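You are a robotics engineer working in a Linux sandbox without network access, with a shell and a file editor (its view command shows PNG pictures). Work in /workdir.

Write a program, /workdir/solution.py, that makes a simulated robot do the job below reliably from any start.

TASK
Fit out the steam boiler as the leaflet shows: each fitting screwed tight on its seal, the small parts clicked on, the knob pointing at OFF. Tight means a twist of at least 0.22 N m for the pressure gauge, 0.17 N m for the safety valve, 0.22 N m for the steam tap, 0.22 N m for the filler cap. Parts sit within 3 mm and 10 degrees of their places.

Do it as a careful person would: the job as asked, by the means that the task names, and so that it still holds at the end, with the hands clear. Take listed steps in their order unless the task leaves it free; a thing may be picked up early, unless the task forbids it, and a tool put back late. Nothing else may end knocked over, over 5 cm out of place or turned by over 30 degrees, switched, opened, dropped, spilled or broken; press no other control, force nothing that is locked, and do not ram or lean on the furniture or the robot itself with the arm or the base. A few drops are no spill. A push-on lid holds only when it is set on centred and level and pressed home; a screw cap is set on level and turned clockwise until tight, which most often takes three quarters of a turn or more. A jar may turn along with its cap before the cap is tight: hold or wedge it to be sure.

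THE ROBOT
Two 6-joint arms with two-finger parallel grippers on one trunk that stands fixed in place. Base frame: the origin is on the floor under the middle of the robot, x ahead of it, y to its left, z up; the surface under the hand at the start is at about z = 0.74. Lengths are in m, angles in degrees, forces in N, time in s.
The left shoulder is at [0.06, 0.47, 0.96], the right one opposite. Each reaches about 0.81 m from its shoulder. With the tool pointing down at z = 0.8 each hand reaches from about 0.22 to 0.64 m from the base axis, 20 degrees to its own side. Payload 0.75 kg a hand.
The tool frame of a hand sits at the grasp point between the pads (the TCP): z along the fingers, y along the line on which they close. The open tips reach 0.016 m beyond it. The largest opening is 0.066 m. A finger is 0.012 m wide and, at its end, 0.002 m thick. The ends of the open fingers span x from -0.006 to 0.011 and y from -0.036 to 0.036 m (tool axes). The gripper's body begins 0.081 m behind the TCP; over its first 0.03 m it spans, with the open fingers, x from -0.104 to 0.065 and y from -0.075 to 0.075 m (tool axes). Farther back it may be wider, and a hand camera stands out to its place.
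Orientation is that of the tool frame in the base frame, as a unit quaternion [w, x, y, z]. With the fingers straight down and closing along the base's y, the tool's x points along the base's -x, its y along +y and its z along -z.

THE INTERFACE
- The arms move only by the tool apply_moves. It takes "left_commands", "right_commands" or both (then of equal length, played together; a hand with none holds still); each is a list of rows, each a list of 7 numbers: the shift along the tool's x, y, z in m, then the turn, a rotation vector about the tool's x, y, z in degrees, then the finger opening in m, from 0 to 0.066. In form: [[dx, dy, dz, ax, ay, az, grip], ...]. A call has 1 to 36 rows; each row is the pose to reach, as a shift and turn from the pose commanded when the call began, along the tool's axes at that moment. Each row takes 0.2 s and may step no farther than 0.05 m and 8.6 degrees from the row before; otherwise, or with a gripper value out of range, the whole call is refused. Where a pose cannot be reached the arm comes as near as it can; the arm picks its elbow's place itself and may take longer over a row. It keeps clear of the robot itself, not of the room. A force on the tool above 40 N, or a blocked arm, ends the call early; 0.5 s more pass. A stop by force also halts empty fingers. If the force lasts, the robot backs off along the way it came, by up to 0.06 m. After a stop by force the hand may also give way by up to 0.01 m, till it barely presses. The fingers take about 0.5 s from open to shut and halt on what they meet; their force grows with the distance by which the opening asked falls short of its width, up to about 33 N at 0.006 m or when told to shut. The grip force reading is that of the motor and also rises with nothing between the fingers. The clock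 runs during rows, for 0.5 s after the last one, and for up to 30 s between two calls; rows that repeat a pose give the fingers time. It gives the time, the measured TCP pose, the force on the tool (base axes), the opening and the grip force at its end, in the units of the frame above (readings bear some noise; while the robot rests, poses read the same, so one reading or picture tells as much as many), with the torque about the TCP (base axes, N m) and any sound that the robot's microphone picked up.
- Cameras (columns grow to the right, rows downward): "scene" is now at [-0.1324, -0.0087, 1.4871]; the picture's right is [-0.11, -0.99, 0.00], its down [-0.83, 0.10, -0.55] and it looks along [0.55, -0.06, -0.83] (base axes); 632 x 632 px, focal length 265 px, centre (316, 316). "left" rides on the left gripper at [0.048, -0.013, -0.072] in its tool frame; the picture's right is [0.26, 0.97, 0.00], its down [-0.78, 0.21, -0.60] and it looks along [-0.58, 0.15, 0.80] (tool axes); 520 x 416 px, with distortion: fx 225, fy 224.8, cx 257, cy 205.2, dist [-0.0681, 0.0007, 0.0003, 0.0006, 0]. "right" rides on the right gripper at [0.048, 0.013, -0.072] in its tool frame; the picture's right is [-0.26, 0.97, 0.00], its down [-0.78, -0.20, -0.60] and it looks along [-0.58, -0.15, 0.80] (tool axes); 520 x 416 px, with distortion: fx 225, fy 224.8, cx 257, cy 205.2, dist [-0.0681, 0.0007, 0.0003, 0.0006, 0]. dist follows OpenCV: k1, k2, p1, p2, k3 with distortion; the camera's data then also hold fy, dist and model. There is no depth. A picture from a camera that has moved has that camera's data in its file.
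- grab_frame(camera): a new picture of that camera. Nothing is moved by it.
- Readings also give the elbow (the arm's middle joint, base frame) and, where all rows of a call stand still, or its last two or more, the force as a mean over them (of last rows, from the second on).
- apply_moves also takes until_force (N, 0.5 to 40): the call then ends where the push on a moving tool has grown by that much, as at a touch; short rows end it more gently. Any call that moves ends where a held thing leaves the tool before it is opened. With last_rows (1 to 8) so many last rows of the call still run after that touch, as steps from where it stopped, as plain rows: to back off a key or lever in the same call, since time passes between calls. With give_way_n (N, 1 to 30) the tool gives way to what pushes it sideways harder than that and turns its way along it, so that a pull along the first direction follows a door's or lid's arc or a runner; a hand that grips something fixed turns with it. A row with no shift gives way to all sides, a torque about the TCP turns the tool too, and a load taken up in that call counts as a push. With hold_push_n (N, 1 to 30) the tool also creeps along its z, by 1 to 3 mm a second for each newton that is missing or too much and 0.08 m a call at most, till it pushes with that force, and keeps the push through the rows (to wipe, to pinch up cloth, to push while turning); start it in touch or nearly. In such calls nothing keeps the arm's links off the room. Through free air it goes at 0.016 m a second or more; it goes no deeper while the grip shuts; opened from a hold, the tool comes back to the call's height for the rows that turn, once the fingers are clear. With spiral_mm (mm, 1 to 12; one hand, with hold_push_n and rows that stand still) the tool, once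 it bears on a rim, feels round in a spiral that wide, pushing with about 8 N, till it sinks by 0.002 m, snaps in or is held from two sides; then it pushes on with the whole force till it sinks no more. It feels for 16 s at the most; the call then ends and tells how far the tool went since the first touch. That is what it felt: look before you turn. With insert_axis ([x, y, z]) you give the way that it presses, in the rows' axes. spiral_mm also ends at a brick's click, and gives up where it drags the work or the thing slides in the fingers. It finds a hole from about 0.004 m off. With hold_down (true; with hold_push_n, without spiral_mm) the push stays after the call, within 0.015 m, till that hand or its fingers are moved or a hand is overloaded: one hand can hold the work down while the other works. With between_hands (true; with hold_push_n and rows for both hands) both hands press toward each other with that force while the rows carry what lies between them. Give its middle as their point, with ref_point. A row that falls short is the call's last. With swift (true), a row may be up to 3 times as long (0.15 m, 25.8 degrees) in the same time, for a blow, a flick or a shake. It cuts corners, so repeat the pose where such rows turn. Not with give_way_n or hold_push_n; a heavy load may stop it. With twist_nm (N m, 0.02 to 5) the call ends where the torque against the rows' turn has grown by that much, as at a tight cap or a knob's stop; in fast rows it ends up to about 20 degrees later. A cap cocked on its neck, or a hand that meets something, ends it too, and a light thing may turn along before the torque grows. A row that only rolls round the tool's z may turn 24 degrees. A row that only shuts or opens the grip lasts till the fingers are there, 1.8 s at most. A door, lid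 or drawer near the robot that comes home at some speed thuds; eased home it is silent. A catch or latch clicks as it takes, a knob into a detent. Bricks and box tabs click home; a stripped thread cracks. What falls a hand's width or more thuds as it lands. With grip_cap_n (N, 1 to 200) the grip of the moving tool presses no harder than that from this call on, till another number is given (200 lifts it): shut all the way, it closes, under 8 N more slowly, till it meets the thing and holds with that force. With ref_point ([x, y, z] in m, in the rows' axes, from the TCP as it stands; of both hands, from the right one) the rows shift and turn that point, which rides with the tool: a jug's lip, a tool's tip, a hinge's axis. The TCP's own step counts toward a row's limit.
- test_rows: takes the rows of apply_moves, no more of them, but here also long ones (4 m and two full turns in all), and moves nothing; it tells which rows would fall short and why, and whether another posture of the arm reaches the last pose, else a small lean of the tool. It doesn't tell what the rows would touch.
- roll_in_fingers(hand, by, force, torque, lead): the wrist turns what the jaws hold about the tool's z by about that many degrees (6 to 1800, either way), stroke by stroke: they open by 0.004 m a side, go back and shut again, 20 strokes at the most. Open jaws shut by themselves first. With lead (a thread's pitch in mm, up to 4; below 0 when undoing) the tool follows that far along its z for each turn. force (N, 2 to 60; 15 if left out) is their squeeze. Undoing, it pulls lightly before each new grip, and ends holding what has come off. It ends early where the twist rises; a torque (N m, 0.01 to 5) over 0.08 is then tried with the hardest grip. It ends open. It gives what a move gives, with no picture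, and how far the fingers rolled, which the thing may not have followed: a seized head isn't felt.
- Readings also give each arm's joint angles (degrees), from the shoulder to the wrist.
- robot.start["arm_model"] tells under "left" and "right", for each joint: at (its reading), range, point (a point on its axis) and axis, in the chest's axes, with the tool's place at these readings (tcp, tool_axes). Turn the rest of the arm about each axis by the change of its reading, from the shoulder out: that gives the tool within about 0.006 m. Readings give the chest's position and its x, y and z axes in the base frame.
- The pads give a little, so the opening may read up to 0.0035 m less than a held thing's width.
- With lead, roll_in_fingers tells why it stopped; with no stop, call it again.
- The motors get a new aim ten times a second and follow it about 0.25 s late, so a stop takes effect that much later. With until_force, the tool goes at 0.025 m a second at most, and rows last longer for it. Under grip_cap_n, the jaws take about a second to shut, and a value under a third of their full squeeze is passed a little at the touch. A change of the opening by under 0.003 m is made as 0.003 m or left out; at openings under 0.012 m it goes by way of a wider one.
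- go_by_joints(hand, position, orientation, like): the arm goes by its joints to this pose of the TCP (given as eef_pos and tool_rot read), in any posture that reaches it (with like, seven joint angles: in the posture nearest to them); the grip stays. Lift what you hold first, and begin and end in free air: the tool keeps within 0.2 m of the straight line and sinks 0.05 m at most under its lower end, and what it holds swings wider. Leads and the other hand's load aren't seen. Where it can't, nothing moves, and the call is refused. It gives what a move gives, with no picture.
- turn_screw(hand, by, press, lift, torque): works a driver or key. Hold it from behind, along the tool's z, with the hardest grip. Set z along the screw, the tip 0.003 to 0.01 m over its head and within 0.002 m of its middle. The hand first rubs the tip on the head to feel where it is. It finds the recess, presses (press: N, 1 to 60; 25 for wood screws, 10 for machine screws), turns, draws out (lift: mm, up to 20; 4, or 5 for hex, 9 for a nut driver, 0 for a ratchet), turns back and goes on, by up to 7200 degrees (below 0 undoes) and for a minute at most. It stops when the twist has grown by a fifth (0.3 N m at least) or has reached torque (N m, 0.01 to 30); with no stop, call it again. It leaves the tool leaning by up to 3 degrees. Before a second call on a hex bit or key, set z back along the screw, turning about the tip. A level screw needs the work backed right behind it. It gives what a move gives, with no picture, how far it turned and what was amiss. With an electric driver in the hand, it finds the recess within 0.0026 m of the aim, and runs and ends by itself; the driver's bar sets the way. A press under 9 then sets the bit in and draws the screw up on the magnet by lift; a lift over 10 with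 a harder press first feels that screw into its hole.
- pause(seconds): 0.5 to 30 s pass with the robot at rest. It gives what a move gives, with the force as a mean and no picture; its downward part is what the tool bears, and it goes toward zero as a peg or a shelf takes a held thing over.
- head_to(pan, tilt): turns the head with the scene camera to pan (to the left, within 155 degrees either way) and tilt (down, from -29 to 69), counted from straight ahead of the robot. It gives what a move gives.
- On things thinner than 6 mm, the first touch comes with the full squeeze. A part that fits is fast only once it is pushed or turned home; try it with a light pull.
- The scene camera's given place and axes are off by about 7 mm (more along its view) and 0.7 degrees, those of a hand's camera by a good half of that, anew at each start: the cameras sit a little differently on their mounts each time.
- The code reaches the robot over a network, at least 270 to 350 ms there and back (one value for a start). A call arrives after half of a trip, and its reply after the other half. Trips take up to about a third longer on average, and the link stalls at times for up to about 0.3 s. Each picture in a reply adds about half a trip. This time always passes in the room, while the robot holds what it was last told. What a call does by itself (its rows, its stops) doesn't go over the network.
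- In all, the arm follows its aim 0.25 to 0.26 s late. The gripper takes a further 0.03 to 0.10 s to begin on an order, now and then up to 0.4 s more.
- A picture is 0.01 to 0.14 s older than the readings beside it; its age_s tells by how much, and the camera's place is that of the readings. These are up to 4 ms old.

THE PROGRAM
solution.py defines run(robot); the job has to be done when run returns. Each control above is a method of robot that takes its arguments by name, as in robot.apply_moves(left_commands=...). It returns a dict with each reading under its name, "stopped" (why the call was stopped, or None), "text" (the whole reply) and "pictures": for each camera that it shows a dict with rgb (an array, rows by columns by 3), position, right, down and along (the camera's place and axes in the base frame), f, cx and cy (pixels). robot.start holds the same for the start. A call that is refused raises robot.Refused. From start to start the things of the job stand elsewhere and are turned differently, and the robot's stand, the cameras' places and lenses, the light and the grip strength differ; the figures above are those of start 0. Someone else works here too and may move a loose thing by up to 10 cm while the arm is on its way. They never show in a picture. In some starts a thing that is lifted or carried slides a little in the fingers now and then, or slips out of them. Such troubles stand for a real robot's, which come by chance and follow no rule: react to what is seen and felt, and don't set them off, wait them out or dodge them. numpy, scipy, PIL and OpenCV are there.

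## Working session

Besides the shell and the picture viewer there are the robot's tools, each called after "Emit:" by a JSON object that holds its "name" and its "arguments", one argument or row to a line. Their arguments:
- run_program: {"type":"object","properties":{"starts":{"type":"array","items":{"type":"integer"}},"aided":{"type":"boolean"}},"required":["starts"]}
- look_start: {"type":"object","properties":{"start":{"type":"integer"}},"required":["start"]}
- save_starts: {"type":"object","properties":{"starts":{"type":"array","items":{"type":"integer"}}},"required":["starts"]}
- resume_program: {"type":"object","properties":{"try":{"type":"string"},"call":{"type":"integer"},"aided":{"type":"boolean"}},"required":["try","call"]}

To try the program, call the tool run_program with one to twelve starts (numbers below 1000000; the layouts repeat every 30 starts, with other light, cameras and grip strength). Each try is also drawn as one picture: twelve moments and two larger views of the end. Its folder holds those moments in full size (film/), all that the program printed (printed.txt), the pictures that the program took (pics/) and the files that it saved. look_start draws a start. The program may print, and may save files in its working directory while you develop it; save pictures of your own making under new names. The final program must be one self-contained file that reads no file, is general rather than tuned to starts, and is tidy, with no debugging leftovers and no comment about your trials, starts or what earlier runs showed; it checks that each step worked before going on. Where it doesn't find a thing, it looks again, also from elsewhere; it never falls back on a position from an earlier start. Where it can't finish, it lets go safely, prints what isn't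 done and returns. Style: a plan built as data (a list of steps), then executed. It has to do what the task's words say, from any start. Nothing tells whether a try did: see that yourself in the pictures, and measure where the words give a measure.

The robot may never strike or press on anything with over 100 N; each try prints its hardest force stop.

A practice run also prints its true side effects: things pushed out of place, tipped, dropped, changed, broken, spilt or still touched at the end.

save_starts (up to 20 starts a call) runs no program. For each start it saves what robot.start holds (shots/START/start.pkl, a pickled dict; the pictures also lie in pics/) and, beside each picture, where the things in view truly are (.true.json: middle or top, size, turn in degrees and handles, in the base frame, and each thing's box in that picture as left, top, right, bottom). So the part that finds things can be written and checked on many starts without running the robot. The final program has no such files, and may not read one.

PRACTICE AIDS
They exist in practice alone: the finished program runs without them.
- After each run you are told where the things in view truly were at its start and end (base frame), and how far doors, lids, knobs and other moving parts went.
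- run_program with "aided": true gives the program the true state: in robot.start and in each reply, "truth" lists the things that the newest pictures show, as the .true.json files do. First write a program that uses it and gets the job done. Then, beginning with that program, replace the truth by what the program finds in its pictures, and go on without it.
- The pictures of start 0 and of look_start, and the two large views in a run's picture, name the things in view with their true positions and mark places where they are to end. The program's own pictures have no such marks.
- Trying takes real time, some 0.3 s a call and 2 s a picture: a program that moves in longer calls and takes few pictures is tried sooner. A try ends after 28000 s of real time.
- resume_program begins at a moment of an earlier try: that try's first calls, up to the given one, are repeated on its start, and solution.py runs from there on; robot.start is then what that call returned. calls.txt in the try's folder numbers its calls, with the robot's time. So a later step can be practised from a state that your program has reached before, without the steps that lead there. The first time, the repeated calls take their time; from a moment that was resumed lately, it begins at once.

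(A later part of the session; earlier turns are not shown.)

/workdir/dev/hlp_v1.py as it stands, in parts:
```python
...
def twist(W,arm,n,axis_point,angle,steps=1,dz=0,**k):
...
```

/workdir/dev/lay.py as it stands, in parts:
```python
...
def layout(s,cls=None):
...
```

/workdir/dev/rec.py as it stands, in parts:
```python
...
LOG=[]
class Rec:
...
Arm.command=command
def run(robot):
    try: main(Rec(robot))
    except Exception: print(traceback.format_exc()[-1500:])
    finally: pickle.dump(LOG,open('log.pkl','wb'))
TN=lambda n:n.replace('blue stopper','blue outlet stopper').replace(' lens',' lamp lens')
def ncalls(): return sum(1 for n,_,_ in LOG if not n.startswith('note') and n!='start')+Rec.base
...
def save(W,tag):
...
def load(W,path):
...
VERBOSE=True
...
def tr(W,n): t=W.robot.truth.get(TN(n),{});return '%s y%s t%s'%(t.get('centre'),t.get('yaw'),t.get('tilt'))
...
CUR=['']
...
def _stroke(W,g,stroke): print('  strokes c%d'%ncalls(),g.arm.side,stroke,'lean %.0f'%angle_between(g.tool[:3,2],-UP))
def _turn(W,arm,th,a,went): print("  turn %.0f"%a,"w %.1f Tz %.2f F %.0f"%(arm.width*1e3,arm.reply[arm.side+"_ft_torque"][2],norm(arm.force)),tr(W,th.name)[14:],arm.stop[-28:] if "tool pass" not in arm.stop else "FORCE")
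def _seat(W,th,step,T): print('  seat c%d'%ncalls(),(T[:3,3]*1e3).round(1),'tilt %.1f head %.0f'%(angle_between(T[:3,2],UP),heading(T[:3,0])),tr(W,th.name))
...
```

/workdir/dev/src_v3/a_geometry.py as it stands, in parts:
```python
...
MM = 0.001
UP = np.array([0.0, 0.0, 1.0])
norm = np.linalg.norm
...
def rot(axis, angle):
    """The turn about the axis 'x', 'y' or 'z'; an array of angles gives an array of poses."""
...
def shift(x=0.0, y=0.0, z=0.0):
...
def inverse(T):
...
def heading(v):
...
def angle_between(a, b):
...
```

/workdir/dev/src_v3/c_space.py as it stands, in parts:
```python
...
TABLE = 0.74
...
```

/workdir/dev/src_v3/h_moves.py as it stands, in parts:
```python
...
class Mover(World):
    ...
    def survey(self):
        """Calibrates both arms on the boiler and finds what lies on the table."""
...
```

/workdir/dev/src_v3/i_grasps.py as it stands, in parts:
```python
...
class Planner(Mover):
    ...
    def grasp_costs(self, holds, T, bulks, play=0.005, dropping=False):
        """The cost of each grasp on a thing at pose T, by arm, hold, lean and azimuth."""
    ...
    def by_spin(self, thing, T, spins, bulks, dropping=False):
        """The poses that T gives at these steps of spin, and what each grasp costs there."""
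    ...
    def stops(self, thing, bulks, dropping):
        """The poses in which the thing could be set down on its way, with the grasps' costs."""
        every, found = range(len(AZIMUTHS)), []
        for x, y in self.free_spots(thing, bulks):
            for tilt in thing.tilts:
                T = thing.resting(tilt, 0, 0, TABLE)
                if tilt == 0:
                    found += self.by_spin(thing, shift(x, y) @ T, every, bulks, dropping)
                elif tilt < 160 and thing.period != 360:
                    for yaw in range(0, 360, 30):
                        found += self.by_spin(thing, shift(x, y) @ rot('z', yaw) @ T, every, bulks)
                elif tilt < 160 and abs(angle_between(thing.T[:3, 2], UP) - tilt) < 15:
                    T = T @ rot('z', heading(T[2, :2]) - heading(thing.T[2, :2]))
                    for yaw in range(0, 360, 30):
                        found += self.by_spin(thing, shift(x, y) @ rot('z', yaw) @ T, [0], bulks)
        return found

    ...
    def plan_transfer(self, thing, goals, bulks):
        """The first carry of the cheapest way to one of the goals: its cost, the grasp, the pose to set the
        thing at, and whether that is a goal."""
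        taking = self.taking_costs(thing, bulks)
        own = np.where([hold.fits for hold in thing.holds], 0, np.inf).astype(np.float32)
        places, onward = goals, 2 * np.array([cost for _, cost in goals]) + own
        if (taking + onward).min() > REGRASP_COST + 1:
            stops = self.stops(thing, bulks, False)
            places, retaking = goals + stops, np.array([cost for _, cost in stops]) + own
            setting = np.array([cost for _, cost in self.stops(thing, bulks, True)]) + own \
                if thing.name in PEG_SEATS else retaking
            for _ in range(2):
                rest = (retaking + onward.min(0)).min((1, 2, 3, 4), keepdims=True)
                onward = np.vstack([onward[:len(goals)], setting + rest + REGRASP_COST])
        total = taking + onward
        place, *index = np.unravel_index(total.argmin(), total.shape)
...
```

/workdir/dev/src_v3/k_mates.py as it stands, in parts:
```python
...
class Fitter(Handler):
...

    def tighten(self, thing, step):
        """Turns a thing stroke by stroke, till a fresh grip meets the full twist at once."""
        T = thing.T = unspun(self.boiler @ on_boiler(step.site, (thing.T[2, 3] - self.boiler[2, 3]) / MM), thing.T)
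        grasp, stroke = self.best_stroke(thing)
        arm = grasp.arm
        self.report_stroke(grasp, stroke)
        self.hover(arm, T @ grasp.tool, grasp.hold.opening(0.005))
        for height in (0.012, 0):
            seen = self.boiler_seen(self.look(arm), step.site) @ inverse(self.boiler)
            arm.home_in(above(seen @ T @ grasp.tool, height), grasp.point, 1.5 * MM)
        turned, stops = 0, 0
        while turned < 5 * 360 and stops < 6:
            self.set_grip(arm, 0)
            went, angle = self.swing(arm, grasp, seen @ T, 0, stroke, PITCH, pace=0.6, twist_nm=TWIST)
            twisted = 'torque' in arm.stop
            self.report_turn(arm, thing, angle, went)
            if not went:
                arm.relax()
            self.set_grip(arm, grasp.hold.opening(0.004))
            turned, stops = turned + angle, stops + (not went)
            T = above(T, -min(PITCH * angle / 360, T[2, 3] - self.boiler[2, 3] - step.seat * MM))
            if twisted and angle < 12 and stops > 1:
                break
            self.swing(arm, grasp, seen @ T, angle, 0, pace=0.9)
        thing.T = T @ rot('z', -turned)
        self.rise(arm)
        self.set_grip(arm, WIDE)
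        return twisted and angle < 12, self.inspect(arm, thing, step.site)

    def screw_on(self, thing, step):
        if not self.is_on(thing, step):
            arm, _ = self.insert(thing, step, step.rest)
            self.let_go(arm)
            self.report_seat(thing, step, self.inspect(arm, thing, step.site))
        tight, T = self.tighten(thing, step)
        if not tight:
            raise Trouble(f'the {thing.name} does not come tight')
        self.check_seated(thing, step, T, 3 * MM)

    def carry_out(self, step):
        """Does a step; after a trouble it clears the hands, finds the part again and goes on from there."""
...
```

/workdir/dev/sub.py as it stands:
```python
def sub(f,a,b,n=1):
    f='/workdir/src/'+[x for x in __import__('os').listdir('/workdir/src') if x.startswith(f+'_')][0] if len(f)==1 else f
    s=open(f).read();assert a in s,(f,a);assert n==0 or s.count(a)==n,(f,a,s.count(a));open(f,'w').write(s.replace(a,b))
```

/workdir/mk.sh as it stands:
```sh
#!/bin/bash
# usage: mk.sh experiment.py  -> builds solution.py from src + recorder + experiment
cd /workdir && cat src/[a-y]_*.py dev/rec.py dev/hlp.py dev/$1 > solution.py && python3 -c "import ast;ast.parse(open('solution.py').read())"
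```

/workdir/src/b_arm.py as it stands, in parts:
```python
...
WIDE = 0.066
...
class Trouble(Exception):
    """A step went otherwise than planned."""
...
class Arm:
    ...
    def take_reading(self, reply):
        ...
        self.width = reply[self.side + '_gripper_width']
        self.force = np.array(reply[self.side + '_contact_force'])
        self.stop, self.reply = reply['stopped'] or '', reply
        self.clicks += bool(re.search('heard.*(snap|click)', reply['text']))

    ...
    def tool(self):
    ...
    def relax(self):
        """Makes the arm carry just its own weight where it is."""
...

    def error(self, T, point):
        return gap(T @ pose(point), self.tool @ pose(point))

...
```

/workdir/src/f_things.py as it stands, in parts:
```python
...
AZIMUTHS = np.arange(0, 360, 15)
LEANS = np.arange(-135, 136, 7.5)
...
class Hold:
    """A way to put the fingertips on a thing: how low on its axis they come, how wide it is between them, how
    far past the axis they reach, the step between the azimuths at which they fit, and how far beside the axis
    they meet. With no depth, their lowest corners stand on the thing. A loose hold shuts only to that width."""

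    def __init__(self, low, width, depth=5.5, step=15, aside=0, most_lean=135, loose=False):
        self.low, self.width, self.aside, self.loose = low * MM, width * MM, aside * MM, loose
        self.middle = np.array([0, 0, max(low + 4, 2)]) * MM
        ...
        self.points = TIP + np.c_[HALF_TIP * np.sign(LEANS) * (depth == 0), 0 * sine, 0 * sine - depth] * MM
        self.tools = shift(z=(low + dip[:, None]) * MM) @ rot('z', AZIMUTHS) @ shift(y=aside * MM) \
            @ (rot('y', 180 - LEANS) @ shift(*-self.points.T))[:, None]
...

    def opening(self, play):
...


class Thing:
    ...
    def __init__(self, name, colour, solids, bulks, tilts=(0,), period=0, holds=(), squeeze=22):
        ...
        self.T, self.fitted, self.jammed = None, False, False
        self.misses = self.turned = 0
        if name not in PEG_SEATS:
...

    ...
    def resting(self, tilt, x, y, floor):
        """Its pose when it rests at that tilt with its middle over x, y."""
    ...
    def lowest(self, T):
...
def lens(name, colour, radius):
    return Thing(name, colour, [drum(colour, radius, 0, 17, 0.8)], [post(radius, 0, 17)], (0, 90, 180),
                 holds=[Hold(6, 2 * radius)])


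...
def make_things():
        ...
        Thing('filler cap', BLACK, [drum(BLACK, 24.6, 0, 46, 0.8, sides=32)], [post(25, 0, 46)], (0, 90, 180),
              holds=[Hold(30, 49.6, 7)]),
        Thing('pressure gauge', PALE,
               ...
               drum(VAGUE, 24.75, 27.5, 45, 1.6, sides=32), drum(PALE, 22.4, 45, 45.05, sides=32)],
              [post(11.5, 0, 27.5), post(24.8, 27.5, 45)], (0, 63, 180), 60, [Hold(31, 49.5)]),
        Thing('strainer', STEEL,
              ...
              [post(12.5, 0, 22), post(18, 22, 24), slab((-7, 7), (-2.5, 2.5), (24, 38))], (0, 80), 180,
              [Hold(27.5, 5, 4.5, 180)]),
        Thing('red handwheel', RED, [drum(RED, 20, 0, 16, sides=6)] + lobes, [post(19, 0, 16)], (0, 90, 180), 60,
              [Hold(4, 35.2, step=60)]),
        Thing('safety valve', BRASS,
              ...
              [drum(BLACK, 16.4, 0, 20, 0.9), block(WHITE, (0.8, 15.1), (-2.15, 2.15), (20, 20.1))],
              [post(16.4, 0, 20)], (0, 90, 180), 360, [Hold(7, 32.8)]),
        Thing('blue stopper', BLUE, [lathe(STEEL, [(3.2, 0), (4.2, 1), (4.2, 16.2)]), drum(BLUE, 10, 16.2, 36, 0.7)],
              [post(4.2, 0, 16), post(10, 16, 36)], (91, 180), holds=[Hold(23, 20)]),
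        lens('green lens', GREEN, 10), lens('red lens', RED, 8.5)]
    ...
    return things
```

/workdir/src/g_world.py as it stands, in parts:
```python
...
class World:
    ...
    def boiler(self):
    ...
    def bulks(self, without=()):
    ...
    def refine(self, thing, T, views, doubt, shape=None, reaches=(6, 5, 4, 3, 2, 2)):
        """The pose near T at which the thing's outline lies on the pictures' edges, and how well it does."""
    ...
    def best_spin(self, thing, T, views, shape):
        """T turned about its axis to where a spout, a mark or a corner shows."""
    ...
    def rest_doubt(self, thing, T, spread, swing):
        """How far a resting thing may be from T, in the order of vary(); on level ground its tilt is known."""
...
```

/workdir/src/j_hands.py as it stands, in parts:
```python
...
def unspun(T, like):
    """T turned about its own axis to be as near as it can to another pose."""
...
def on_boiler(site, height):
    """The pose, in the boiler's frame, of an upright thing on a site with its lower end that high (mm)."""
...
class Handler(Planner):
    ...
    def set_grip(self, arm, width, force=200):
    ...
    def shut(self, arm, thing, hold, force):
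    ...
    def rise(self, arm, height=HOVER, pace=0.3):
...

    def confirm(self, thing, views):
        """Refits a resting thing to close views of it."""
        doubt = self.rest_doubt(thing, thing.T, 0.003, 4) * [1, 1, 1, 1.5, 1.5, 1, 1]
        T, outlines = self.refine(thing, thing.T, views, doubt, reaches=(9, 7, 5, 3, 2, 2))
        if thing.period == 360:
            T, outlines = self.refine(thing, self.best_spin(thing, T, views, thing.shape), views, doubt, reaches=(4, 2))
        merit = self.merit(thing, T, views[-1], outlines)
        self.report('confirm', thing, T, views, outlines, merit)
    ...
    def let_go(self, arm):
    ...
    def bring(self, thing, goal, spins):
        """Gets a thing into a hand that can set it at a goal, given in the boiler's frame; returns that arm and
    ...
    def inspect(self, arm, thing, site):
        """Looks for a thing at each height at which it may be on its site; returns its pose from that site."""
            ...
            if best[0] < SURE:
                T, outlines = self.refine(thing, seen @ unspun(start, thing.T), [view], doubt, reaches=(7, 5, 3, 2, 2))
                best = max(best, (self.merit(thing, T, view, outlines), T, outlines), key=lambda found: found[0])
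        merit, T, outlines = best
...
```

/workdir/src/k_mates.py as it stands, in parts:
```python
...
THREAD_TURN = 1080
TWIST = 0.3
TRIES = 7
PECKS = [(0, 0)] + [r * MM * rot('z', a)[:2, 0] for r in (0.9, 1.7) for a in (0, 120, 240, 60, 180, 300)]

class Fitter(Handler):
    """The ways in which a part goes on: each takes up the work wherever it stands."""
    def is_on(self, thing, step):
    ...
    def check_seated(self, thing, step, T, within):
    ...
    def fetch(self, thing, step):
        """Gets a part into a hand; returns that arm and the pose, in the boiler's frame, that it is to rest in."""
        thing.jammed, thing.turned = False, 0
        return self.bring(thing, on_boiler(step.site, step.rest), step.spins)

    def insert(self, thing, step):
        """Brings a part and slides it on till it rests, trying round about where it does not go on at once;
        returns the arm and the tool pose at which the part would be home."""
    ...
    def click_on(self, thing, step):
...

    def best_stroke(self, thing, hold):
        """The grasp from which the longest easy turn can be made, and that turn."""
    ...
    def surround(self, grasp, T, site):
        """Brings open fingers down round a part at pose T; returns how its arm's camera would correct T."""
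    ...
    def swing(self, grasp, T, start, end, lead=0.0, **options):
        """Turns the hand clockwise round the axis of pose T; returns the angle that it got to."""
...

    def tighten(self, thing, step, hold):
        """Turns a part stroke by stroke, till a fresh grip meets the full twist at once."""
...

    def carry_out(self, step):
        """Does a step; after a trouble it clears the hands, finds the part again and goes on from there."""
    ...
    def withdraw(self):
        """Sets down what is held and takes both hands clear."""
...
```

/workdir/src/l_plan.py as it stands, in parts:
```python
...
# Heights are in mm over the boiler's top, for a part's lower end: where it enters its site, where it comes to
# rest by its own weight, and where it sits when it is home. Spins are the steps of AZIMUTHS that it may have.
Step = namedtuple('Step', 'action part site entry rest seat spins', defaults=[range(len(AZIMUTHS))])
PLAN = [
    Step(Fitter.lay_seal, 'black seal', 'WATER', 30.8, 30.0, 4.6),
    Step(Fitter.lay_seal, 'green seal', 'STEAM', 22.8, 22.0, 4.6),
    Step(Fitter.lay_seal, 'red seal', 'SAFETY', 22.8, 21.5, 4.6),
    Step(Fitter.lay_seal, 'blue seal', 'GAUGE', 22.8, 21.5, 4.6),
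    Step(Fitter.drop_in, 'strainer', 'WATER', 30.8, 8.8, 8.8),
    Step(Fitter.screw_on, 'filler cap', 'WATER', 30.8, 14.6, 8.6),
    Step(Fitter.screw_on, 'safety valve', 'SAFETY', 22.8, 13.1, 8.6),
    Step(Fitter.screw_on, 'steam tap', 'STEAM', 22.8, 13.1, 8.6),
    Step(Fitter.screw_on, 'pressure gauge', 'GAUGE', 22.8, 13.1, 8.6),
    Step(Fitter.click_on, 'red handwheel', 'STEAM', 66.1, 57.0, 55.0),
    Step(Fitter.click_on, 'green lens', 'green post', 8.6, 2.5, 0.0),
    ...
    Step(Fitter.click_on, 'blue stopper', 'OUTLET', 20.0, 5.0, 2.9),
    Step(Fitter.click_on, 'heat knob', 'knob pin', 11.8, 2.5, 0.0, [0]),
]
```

```bash
cd /workdir && cp -r src dev/src_v4 && python3 - <<'E'
import sys;sys.path.insert(0,'dev')
from sub import sub
# torque reading
sub('b',"""        self.force = np.array(reply[self.side + '_contact_force'])
""","""        self.force, self.torque = (np.array(reply[self.side + name]) for name in ('_contact_force', '_ft_torque'))
""")
sub('b',"""    def error(self, T, point):
""","""    def twist(self, T):
        \"\"\"The torque on the hand about the axis of pose T, with the joints' friction in it.\"\"\"
        return (self.torque + np.cross(self.tool[:3, 3] - T[:3, 3], self.force)) @ T[:3, 2]

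    def error(self, T, point):
""")
# holds for flipped things
sub('f','''    """A way to put the fingertips on a thing: how low on its axis they come, how wide it is between them, how
    far past the axis they reach, the step between the azimuths at which they fit, and how far beside the axis
    they meet. With no depth, their lowest corners stand on the thing. A loose hold shuts only to that width."""

    def __init__(self, low, width, depth=5.5, step=15, aside=0, most_lean=135, loose=False):
''','''    """A way to put the fingertips on a thing: how low on its axis they come (how high, from its lower end), how
    wide it is between them, how far past the axis they reach, the step between the azimuths at which they fit,
    and how far beside the axis they meet. With no depth, their lowest corners stand on the thing. A loose hold
    shuts only to that width."""

    def __init__(self, low, width, depth=5.5, step=15, aside=0, most_lean=135, loose=False, high=99):
''')
sub('f',"""        self.tools = shift(z=(low + dip[:, None]) * MM) @""","""        heights = np.where(np.abs(LEANS) > 90, np.minimum(low + dip, high - dip), low + dip)
        self.tools = shift(z=heights[:, None] * MM) @""")
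sub('f',"holds=[Hold(6, 2 * radius)]","holds=[Hold(6, 2 * radius, high=15)]")
sub('f',"holds=[Hold(30, 49.6, 7)]","holds=[Hold(30, 49.6, 7, high=34)]")
sub('f',"(0, 63, 180), 60, [Hold(31, 49.5)]","(0, 63, 90, 180), 60, [Hold(31, 49.5, high=43)]")
sub('f',"[Hold(4, 35.2, step=60)]","[Hold(4, 38, high=14)]")
sub('f',"[Hold(7, 32.8)]","[Hold(7, 32.8, high=17)]")
sub('f',"holds=[Hold(23, 20)]","holds=[Hold(23, 20, high=33)]")
sub('f',"self.misses = self.turned = 0","self.misses, self.turned, self.tried = 0, 0, []")
# stops
sub('i','''                T = thing.resting(tilt, 0, 0, TABLE)
                if tilt == 0:
                    found += self.by_spin(thing, shift(x, y) @ T, every, bulks, dropping)
                elif tilt < 160 and thing.period != 360:
                    for yaw in range(0, 360, 30):
                        found += self.by_spin(thing, shift(x, y) @ rot('z', yaw) @ T, every, bulks)
                elif tilt < 160 and abs(angle_between(thing.T[:3, 2], UP) - tilt) < 15:
                    T = T @ rot('z', heading(T[2, :2]) - heading(thing.T[2, :2]))
                    for yaw in range(0, 360, 30):
                        found += self.by_spin(thing, shift(x, y) @ rot('z', yaw) @ T, [0], bulks)
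''','''                T = thing.resting(tilt, 0, 0, TABLE)
                spins = [k for k, spin in enumerate(AZIMUTHS) if thing.lowest(T @ rot('z', spin)) > TABLE - 2 * MM]
                for yaw in [0] if tilt == 0 else range(0, 360 * (tilt < 160), 30):
                    found += self.by_spin(thing, shift(x, y) @ rot('z', yaw) @ T, spins, bulks, dropping)
''')
sub('i',"every, found = range(len(AZIMUTHS)), []","found = []")
sub('i',"""        places, onward = goals, 2 * np.array([cost for _, cost in goals]) + own
""","""        places, onward = goals, 2 * np.array([cost for _, cost in goals]) + own
        for side, kind, lean, _ in thing.tried:
            onward[:, side, kind, max(lean - 1, 0):lean + 2] += 1.5
""")
# insertion
sub('k',"PECKS = [(0, 0)] + [r * MM * rot('z', a)[:2, 0] for r in (0.9, 1.7) for a in (0, 120, 240, 60, 180, 300)]",
"PECKS = np.array([(0, 0), (1.2, 0), (-0.6, 1.0), (-0.6, -1.0)]) * MM")
sub('k',"""        thing.jammed, thing.turned = False, 0
        return self.bring(thing, on_boiler(step.site, step.rest), step.spins)
""","""        thing.jammed, thing.turned = False, 0
        arm, rest = self.bring(thing, on_boiler(step.site, step.rest), step.spins)
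        thing.tried.append(arm.grasp.index)
        return arm, rest
""")
s=open('src/k_mates.py').read()
a=s.index("    def tighten(");b=s.index("    def carry_out(")
s=s[:a]+'''    def tighten(self, thing, step):
        """Turns a part stroke by stroke, till two strokes end with the twist asked for, over what idle ones read.
        The grip is such that it slips before the thread can come to harm."""
        def place():
            height = step.seat + (step.rest - step.seat) * max(0, 1 - thing.turned / THREAD_TURN)
            return unspun(self.boiler @ on_boiler(step.site, height), start)

        start, hold, lead = thing.T, thing.holds[0], (step.rest - step.seat) * MM * 360 / THREAD_TURN
        thing.T = place()
        grasp, stroke = self.best_stroke(thing, hold)
        arm, seen, firm = grasp.arm, self.surround(grasp, place(), step.site), 0
        self.report_stroke(grasp, stroke)
        angle = self.swing(grasp, seen @ place(), 0, stroke, pace=0.6)
        idle = [arm.twist(thing.T)] * arm.in_step
        for extra in range(-THREAD_TURN // stroke - 3, 8):
            begin = max(0, stroke - 60) if firm or extra > 0 else 0
            if arm.in_step:
                self.swing(grasp, seen @ place(), angle, begin, pace=0.9)
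            T = place() @ rot('z', -begin)
            if not arm.in_step or norm(arm.error(seen @ T @ grasp.tool, grasp.point)[:3]) > 4 * MM:
                self.rise(arm)
                seen = self.surround(grasp, T, step.site)
            self.shut(arm, thing, hold, (1 + 0.1 * max(extra, 0)) / hold.width)
            angle = self.swing(grasp, seen @ place(), begin, stroke, lead, pace=0.6, twist_nm=MOST_TWIST)
            thing.turned, thing.T = thing.turned + angle - begin, thing.T @ rot('z', begin - angle)
            if arm.in_step and thing.turned < 0.85 * THREAD_TURN:
                idle.append(arm.twist(thing.T))
            elif thing.turned > 0.9 * THREAD_TURN or extra > 0:
                firm += 'torque' in arm.stop or arm.in_step and arm.twist(thing.T) - np.median(idle or [0.3]) > step.twist
            self.report_turn(arm, thing, angle - begin, (idle, firm))
            if not arm.in_step:
                arm.relax()
            self.set_grip(arm, hold.opening(0.004))
            if firm == 2:
                thing.T = place()
                self.rise(arm)
                self.set_grip(arm, WIDE)
                return arm
        raise Trouble(f'the {thing.name} does not come tight')

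    def screw_on(self, thing, step):
        if not self.is_on(thing, step):
            arm, _ = self.insert(thing, step)
            self.let_go(arm)
            self.report_seat(thing, step, self.inspect(arm, thing, step.site))
        self.check_seated(thing, step, self.inspect(self.tighten(thing, step), thing, step.site), 3 * MM)

    def click_and_point(self, thing, step):
        """Clicks a knob on, and turns it till its mark points along the boiler's x."""
        self.click_on(thing, step)
        for _ in range(5):
            off = heading((inverse(self.boiler) @ thing.T)[:3, 0])
            if abs(off) < 4:
                return
            grasp, stroke = self.best_stroke(thing, thing.holds[0])
            arm, T = grasp.arm, thing.T @ rot('z', -stroke / 2)
            seen = self.surround(grasp, T, step.site)
            self.shut(arm, thing, grasp.hold, thing.squeeze)
            angle = self.swing(grasp, seen @ T, 0, np.clip(off, -stroke / 2, stroke / 2), pace=0.2, twist_nm=MOST_TWIST)
            thing.T = thing.T @ rot('z', -angle)
            arm.relax()
            self.set_grip(arm, grasp.hold.opening(0.004))
            self.rise(arm)
            self.check_seated(thing, step, self.inspect(arm, thing, step.site), 3.5 * MM)
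        raise Trouble(f'the {thing.name} does not point at OFF')

'''+s[b:]
s=s.replace("TWIST = 0.3\n","MOST_TWIST = 0.3\n")
open('src/k_mates.py','w').write(s)
sub('j',"""                T, outlines = self.refine(thing, seen @ unspun(start, thing.T), [view], doubt, reaches=(7, 5, 3, 2, 2))
""","""                T, outlines = self.refit(thing, seen @ unspun(start, thing.T), [view], doubt)
""")
sub('j',"""    def confirm(self, thing, views):
        \"\"\"Refits a resting thing to close views of it.\"\"\"
        doubt = self.rest_doubt(thing, thing.T, 0.003, 4) * [1, 1, 1, 1.5, 1.5, 1, 1]
        T, outlines = self.refine(thing, thing.T, views, doubt, reaches=(9, 7, 5, 3, 2, 2))
        if thing.period == 360:
            T, outlines = self.refine(thing, self.best_spin(thing, T, views, thing.shape), views, doubt, reaches=(4, 2))
""","""    def refit(self, thing, T, views, doubt):
        \"\"\"Fits a thing that is close to T, whichever way its spout or its mark points.\"\"\"
        T, outlines = self.refine(thing, T, views, doubt, reaches=(8, 6, 4, 3, 2, 2))
        if thing.period == 360:
            return self.refine(thing, self.best_spin(thing, T, views, thing.shape), views, doubt, reaches=(4, 2))
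        return T, outlines

    def confirm(self, thing, views):
        \"\"\"Refits a resting thing to close views of it.\"\"\"
        doubt = self.rest_doubt(thing, thing.T, 0.003, 4) * [1, 1, 1, 1.5, 1.5, 1, 1]
        T, outlines = self.refit(thing, thing.T, views, doubt)
""")
sub('l',"""# rest by its own weight, and where it sits when it is home. Spins are the steps of AZIMUTHS that it may have.
Step = namedtuple('Step', 'action part site entry rest seat spins', defaults=[range(len(AZIMUTHS))])""",
"""# rest by its own weight, and where it sits when it is home. The twist, in N m, makes a fitting tight; the spins
# are the steps of AZIMUTHS by which a part may be turned on its site.
Step = namedtuple('Step', 'action part site entry rest seat twist spins', defaults=[0, range(len(AZIMUTHS))])""")
sub('l',"30.8, 14.6, 8.6)","30.8, 14.6, 8.6, twist=0.22)")
sub('l',"'SAFETY', 22.8, 13.1, 8.6)","'SAFETY', 22.8, 13.1, 8.6, twist=0.17)")
sub('l',"'STEAM', 22.8, 13.1, 8.6)","'STEAM', 22.8, 13.1, 8.6, twist=0.22)")
sub('l',"'GAUGE', 22.8, 13.1, 8.6)","'GAUGE', 22.8, 13.1, 8.6, twist=0.22)")
sub('l',"Step(Fitter.click_on, 'heat knob', 'knob pin', 11.8, 2.5, 0.0, [0])","Step(Fitter.click_and_point, 'heat knob', 'knob pin', 11.8, 2.5, 0.0, spins=[0])")
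sub('l',"66.1, 57.0, 55.0","66.1, 56.5, 55.0")
sub('dev/rec.py','''def _turn(W,arm,th,a,went): print("  turn %.0f"%a,"w %.1f Tz %.2f F %.0f"%(arm.width*1e3,arm.reply[arm.side+"_ft_torque"][2],norm(arm.force)),tr(W,th.name)[14:],arm.stop[-28:] if "tool pass" not in arm.stop else "FORCE")''',
'''def _turn(W,arm,th,a,w): print("  turn %.0f"%a,"g%.0f M %.2f-%.2f f%d"%(arm.reply[arm.side+'_grasp_force'],arm.twist(th.T),np.median(w[0] or [9]),w[1]),tr(W,th.name)[15:],arm.stop[-28:] if "tool pass" not in arm.stop else "FORCE")''')
E
cat dev/t39*.py | head -60; cat dev/lay.py
```

```text
from lay import *
for s in map(int,sys.argv[1:]):
    W,d=layout(s,Fitter);out=[]
    for st in PLAN:
        th=W.things[st.part]
        if th.T is not None:
            t=time.process_time();b=W.bulks([th]);g=W.by_spin(th,W.boiler@on_boiler(st.site,st.rest),st.spins,b);cost,gr,place,final=W.plan_transfer(th,g,b)
            o='%s %.1f %s%d%s %.0f/%.0f'%(th.name[:9],cost,gr.arm.side[0],th.holds.index(gr.hold),'' if final else '+',angle_between((th.T@gr.tool)[:3,2],-UP),angle_between((place@gr.tool)[:3,2],-UP))
        else: o=th.name[:9]+' ?'
        th.T=W.boiler@on_boiler(st.site,st.seat)
        if st.action==Fitter.screw_on:
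            try: gr,k=W.best_stroke(th);o+=' s%d%s%.0f'%(k,gr.arm.side[0],angle_between(gr.tool[:3,2],-UP))
            except Trouble: o+=' NOSTROKE'
        out.append(o)
    print(s,'; '.join(out))
from lib import *
import os
TN=lambda n:n.replace('blue stopper','blue outlet stopper').replace(' lens',' lamp lens')
class R: pass
def truth_of(s):
    d={}
    for f in glob.glob(f'/workdir/shots/{s}/pics/*.true.json'):
        for a in json.load(open(f))['things']: d[a['name']]=a
    for run in glob.glob(f'/workdir/runs/012_start{s}/log.pkl'):
        for n,k,o in getlog(run.split('/')[-2]): d={**things_of(o.get('truth')),**d}
    return d
def layout(s,cls=None):
    r=R();r.start=pickle.load(open(f'/workdir/shots/{s}/start.pkl','rb'));W=(cls or Handler)(r);f=f'/workdir/dev/cache_fix{s}.pkl'
    if not os.path.exists(f):
        W.find_fixtures(r.start['pictures']['scene']);pickle.dump((W.boiler_guess,W.leaflet),open(f,'wb'))
    W.boiler_guess,W.leaflet=pickle.load(open(f,'rb'));d=truth_of(s)
    for n,th in W.things.items():
        a=d.get(TN(n))
        if a is None: continue
        tilt=a['tilt'] if a['tilt']>20 else 0
        yaw=a['yaw']+{'seal board':180,'steam tap':-90,'safety valve':180,'blue stopper':90}.get(n,0)
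        floor=0.762 if n in PEG_SEATS else 0.75 if a['centre'][2]-min(a['size'])/2>.7455 and tilt or not tilt and a['foot_top_z'][0]>.747 else .74
        T=rot('z',yaw)@th.resting(tilt,0,0,floor)
        if n=='steam tap': T=T@rot('z',114)
        c=(th.shape.corners.min(0)+th.shape.corners.max(0))/2
        th.T=shift(*(np.array(a['centre'][:2])-apply(T,c)[:2]))@T
    return W,d
if __name__=='__main__':
    for s in range(30):
        W,d=layout(s);b=W.boiler[:2,3]
        beh=[(n,(np.array(a['centre'][:2])-b).round(3).tolist(),a['centre'][:2]) for n,a in d.items() if n!='leaflet' and a['centre'][0]-b[0]>.09 and abs(a['centre'][1]-b[1])<.2]
        print(s,b.round(3),'leaf',W.leaflet[:2,3].round(2),len(d),beh)
```

```bash
cd /workdir && sed -i 's/def best_stroke(self, thing, hold):/def best_stroke(self, thing):/; s/self.best_stroke(thing, hold)/self.best_stroke(thing)/; s/self.best_stroke(thing, thing.holds\[0\])/self.best_stroke(thing)/' src/k_mates.py && python3 - <<'E'
import sys;sys.path.insert(0,'dev')
from sub import sub
sub('k',"""        costs = np.where(hold.fits, self.grasp_costs([hold], thing.T""","""        hold = thing.holds[0]
        costs = np.where(hold.fits, self.grasp_costs([hold], thing.T""")
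E
cat > dev/t60.py <<'E'
from lay import *
for s in map(int,sys.argv[1:]):
    W,d=layout(s,Fitter);out=[]
    for st in PLAN:
        th=W.things[st.part]
        for tilt in th.tilts[1:] if th.T is not None else []:
            T0=th.T;c=th.centre;th.T=th.resting(tilt,c[0],c[1],.74 if T0[2,3]<.745 or abs(T0[2,2])<.5 else .75);o='%s %d:'%(th.name,tilt);t=time.process_time()
            b=W.bulks([th]);g=W.by_spin(th,W.boiler@on_boiler(st.site,st.rest),st.spins,b)
            for k in range(4):
                cost,gr,place,final=W.plan_transfer(th,g,b)
                o+=' %.1f %s %.0f/%.0f>%.0f'%(cost,gr.arm.side[0],angle_between((th.T@gr.tool)[:3,2],-UP),angle_between((place@gr.tool)[:3,2],-UP),angle_between(place[:3,2],UP))
                if final or cost>99: break
                th.T=place
            print(s,o,'cpu %.1f'%(time.process_time()-t));th.T=T0
E
cd dev && head -20 lib.py | cut -c1-200 && python3 t60.py 8 3
```

```text
import os;os.environ['OMP_NUM_THREADS']=os.environ['OPENBLAS_NUM_THREADS']='1'
import sys,glob,pickle,json,time
exec(''.join(open(f).read() for f in sorted(glob.glob('/workdir/src/[a-y]_*.py'))))
np.set_printoptions(precision=2,suppress=True,linewidth=200)
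def getlog(run): return pickle.load(open(f'/workdir/runs/{run}/log.pkl','rb'))
def things_of(t): return {a['name']:a for a in (t.get('things',[]) if isinstance(t,dict) else t or [])}
def pics(run):
    """(index in log, camera, picture dict, last reading, truth)"""
    LOG=getlog(run);files={c:sorted(glob.glob(f'/workdir/runs/{run}/pics/*_{c}.png')) for c in('left','right','scene')};cnt={c:0 for c in files};out=[];last=None
    for i,(n,a,o) in enumerate(LOG):
        if 'left_eef_pos' in o: last=o
        for c,p in o.get('pictures',{}).items():
            f=files[c][cnt[c]];cnt[c]+=1;p=dict(p);p['rgb']=cv2.imread(f)[:,:,::-1].copy();p['file']=f;out.append((i,c,p,last,things_of(o.get('truth'))))
    return LOG,out
def overlay(v,outs,scale=3,crop=True,size=256,flip=True):
    im=cv2.resize(v.rgb[:,:,::-1].copy(),None,fx=scale,fy=scale,interpolation=cv2.INTER_CUBIC);U=[]
    for o in outs:
        if not o.count: continue
        uv=v.project(o.points);U.append(uv)
        for p,g in zip(uv,o.weight*(np.abs(o.offset)<0.8)): cv2.circle(im,tuple(np.round(((p+0.5)*scale-0.5)*8).astype(int)),7,(255,255,0) if g>0.25 else (255,0,255),-1,cv2.LINE_AA,3)
8 strainer 80: 4.4 l 59/68>0 cpu 1.5
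8 filler cap 90: 3.6 r 8/8>90 1.6 r 54/38>0 cpu 1.5
8 filler cap 180: 4.9 r 53/38>90 1.6 r 54/38>0 cpu 1.5
8 safety valve 0: 0.6 r 23/23>0 cpu 0.4
8 steam tap 0: 0.1 r 7/7>0 cpu 0.1
8 pressure gauge 63: 2.5 r 27/52>0 cpu 0.1
8 pressure gauge 90: 4.6 r 30/27>63 1.4 r 18/45>0 cpu 3.2
8 pressure gauge 180: 5.5 r 45/45>90 1.9 r 47/45>0 cpu 3.3
8 red handwheel 90: 1.9 r 47/45>0 cpu 0.1
8 red handwheel 180: 5.4 r 45/45>90 1.7 r 45/45>0 cpu 1.7
8 green lens 90: 2.6 l 30/60>0 cpu 0.2
8 green lens 180: 6.0 l 45/45>90 2.0 l 52/38>0 cpu 1.6
8 red lens 90: 5.6 r 8/8>90 2.4 r 45/45>0 cpu 1.3
8 red lens 180: inf l 45/135>0 cpu 1.4
8 blue stopper 180: 6.0 r 45/44>91 2.3 r 38/52>0 cpu 1.3
8 heat knob 90: 2.0 r 38/52>0 cpu 0.2
8 heat knob 180: 5.1 r 45/45>90 1.7 r 45/45>0 cpu 2.0
3 strainer 80: inf l 77/135>0 cpu 1.4
3 filler cap 90: 3.6 r 0/0>90 1.6 r 52/38>0 cpu 1.6
3 filler cap 180: 4.7 r 45/45>90 1.6 r 52/38>0 cpu 1.5
3 safety valve 0: 0.9 r 30/30>0 cpu 0.1
3 steam tap 0: 0.2 r 15/15>0 cpu 0.1
3 pressure gauge 63: 4.0 r 19/8>90 1.7 l 45/45>0 cpu 3.5
3 pressure gauge 90: 4.5 r 23/23>90 2.2 r 45/45>0 cpu 3.4
3 pressure gauge 180: 5.9 r 45/45>90 2.2 r 45/45>0 cpu 3.5
3 red handwheel 90: 2.3 r 30/60>0 cpu 0.1
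3 red handwheel 180: 5.2 r 45/45>90 1.6 r 52/38>0 cpu 1.7
3 green lens 90: 2.5 l 38/52>0 cpu 0.2
3 green lens 180: 5.9 l 45/45>90 1.9 l 52/38>0 cpu 1.5
3 red lens 90: 3.5 l 30/60>0 cpu 1.3
3 red lens 180: 6.6 l 45/45>90 2.2 l 52/38>0 cpu 1.3
3 blue stopper 180: 6.4 r 45/44>91 1.9 r 53/38>0 cpu 1.2
3 heat knob 90: 3.7 r 15/15>90 1.5 r 52/38>0 cpu 1.7
3 heat knob 180: 5.2 r 45/45>90 1.5 r 52/38>0 cpu 1.7
```

```bash
cd /workdir && python3 - <<'E'
import sys;sys.path.insert(0,'dev')
from sub import sub
sub('f',"[Hold(27.5, 5, 4.5, 180)]","[Hold(27.5, 5, 4.5, 180), Hold(6, 25)]")
sub('dev/rec.py',"""def run(robot):
    try: main(Rec(robot))
    except Exception: print(traceback.format_exc()[-1500:])
    finally: pickle.dump(LOG,open('log.pkl','wb'))
""","""import builtins
say=builtins.print
TRACE=open('trace.txt','w')
def print(*a,**k): say(*a,**k,file=TRACE,flush=True)
def run(robot):
    try: main(Rec(robot))
    except Exception: say(traceback.format_exc()[-1000:]);print(traceback.format_exc())
    finally: pickle.dump(LOG,open('log.pkl','wb'))
""")
E
cat > dev/hlp.py <<'E'
def fresh(robot,ck=None):
    W=Fitter(robot)
    if ck: load(W,ck)
    else: W.survey();save(W,'survey');print('missing',[n for n,t in W.things.items() if t.T is None])
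    return W
def held(W): return W.arms['left' if W.arms['left'].held else 'right']
def simple(W,names=None,stop=False,limit=3800):
    out=[]
    for step in PLAN:
        if (names is None or step.part in names) and not W.things[step.part].fitted and W.robot.time<limit:
            print('==',step.part,'t%.0f c%d'%(W.robot.time,ncalls()));CUR[0]=step.part
            try:
                ok=W.carry_out(step)
                if ok: save(W,step.part.replace(' ','_'))
                else: print('FAILED',step.part);W.withdraw()
            except Exception: print(traceback.format_exc());ok=False;out.append('EXC')
            if not ok or W.things[step.part].misses: out.append('%s %s'%(step.part,'FAILED' if not ok else '+%d'%W.things[step.part].misses))
            if stop and not ok: break
    W.withdraw();s='END t%.0f cpu %.0f c%d %s'%(W.robot.time,time.process_time(),ncalls(),'; '.join(out));say(s);print(s)
NAMES=[s.part for s in PLAN]
E
cat > dev/e27.py <<'E'
def main(robot):
    global VERBOSE,TRIES;VERBOSE=False;TRIES=4
    simple(fresh(robot))
E
./mk.sh e27.py && cd dev && python3 t39.py 3 4 6 7 8 9 12 13 | cut -c1-420
```

```text
3 black sea 0.9 l0 15/15; green sea 7.8 l0+ 15/15; red seal 2.6 l0 45/45; blue seal 0.8 l0 30/30; strainer 0.3 l0 15/15; filler ca 1.1 r0 30/30 s120l23; safety va 5.3 r0+ 22/16 s75r38; steam tap 2.6 r0 43/52 s120r30; pressure  2.4 r0 45/45 s75l38; red handw 0.4 r0 15/15; green len 0.8 l0 23/23; red lens 2.0 l0 23/23; blue stop 4.2 l0 39/52; heat knob 2.3 r0+ 22/22
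4 black sea 0.7 l0 7/7; green sea 8.7 l0+ 8/8; red seal 1.0 l0 30/30; blue seal 0.3 l0 15/15; strainer 0.1 l0 0/0; filler ca 4.9 r0+ 52/52 s285l0; safety va 2.8 r0 37/52 s75l38; steam tap 2.3 r0 51/45 s90r45; pressure  ? s120l30; red handw 1.4 r0 38/38; green len 0.1 l0 7/7; red lens ?; blue stop inf l0 69/135; heat knob 0.4 l0 23/23
6 black sea 0.6 l0 0/0; green sea 8.5 l0+ 7/7; red seal 0.8 l0 30/30; blue seal 0.2 l0 15/15; strainer 0.1 l0 0/0; filler ca 2.1 r0+ 7/7 s285l0; safety va 3.7 l0+ 14/14 s75l38; steam tap 5.3 r0+ 24/2 s75r38; pressure  2.3 r0+ 7/7 s120l30; red handw 1.3 r0 30/30; green len 0.1 l0 8/8; red lens 0.2 l0 15/15; blue stop 4.1 r0+ 1/1; heat knob 0.7 r0 22/22
7 black sea 0.0 l0 0/0; green sea 1.0 l0 30/30; red seal 0.2 l0 15/15; blue seal 0.0 l0 0/0; strainer 0.1 l0 7/7; filler ca 4.5 r0+ 38/38 s285l0; safety va inf l0 70/135 s135l30; steam tap 2.1 r0 50/45 s75l38; pressure  2.0 r0+ 7/7 s300l0; red handw 1.4 r0 38/38; green len 0.2 l0 15/15; red lens ?; blue stop 2.7 r0 31/60; heat knob 0.2 l0 8/8
8 black sea 0.7 l0 7/7; green sea 7.6 l0+ 0/0; red seal 1.6 l0 38/38; blue seal 0.5 l0 23/23; strainer 0.1 l0 7/7; filler ca 0.8 r0 30/30 s300l0; safety va 2.8 r0 39/52 s90r30; steam tap 2.1 r0 50/45 s300r0; pressure  1.8 r0 45/45 s120l38; red handw 0.3 r0 7/7; green len 0.4 l0 15/15; red lens 1.4 r0 8/8; blue stop 1.9 r0 53/38; heat knob 0.0 r0 0/0
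9 black sea 0.7 l0 8/8; green sea 8.7 l0+ 15/15; red seal 0.8 l0 30/30; blue seal 0.2 l0 15/15; strainer 0.1 l0 0/0; filler ca 2.1 r0+ 7/7 s285l0; safety va 3.6 r0 39/52 s75l38; steam tap inf l0 62/135 s90r45; pressure  3.1 r0+ 30/30 s120l30; red handw 1.4 r0 38/38; green len 0.1 l0 8/8; red lens 0.2 l0 15/15; blue stop 2.6 r0 46/45; heat knob 0.8 r0 30/30
12 black sea 0.8 l0 15/15; green sea 7.6 l0+ 8/8; red seal 2.4 l0 45/45; blue seal 0.8 l0 30/30; strainer ?; filler ca 0.4 r0 22/22 s135l23; safety va 1.7 r0 44/45 s120r30; steam tap ? s300r0; pressure  1.1 r0 30/30 s90l38; red handw 0.3 r0 7/7; green len 0.9 l0 23/23; red lens 0.1 r0 8/8; blue stop 4.2 r0+ 7/7; heat knob 0.2 r0 7/7
13 black sea 0.7 l0 8/8; green sea 7.6 l0+ 0/0; red seal 1.5 l0 38/38; blue seal 0.5 l0 23/23; strainer 0.1 l0 7/7; filler ca 0.9 r0 30/30 s300l0; safety va 2.6 r0 56/52 s90r38; steam tap 4.3 r0+ 15/13 s135r23; pressure  2.3 r0 45/45 s120l38; red handw 0.3 r0 15/15; green len 1.5 l0 38/38; red lens 0.6 l0 23/23; blue stop 6.2 r0+ 16/6; heat knob 0.0 r0 7/7
```

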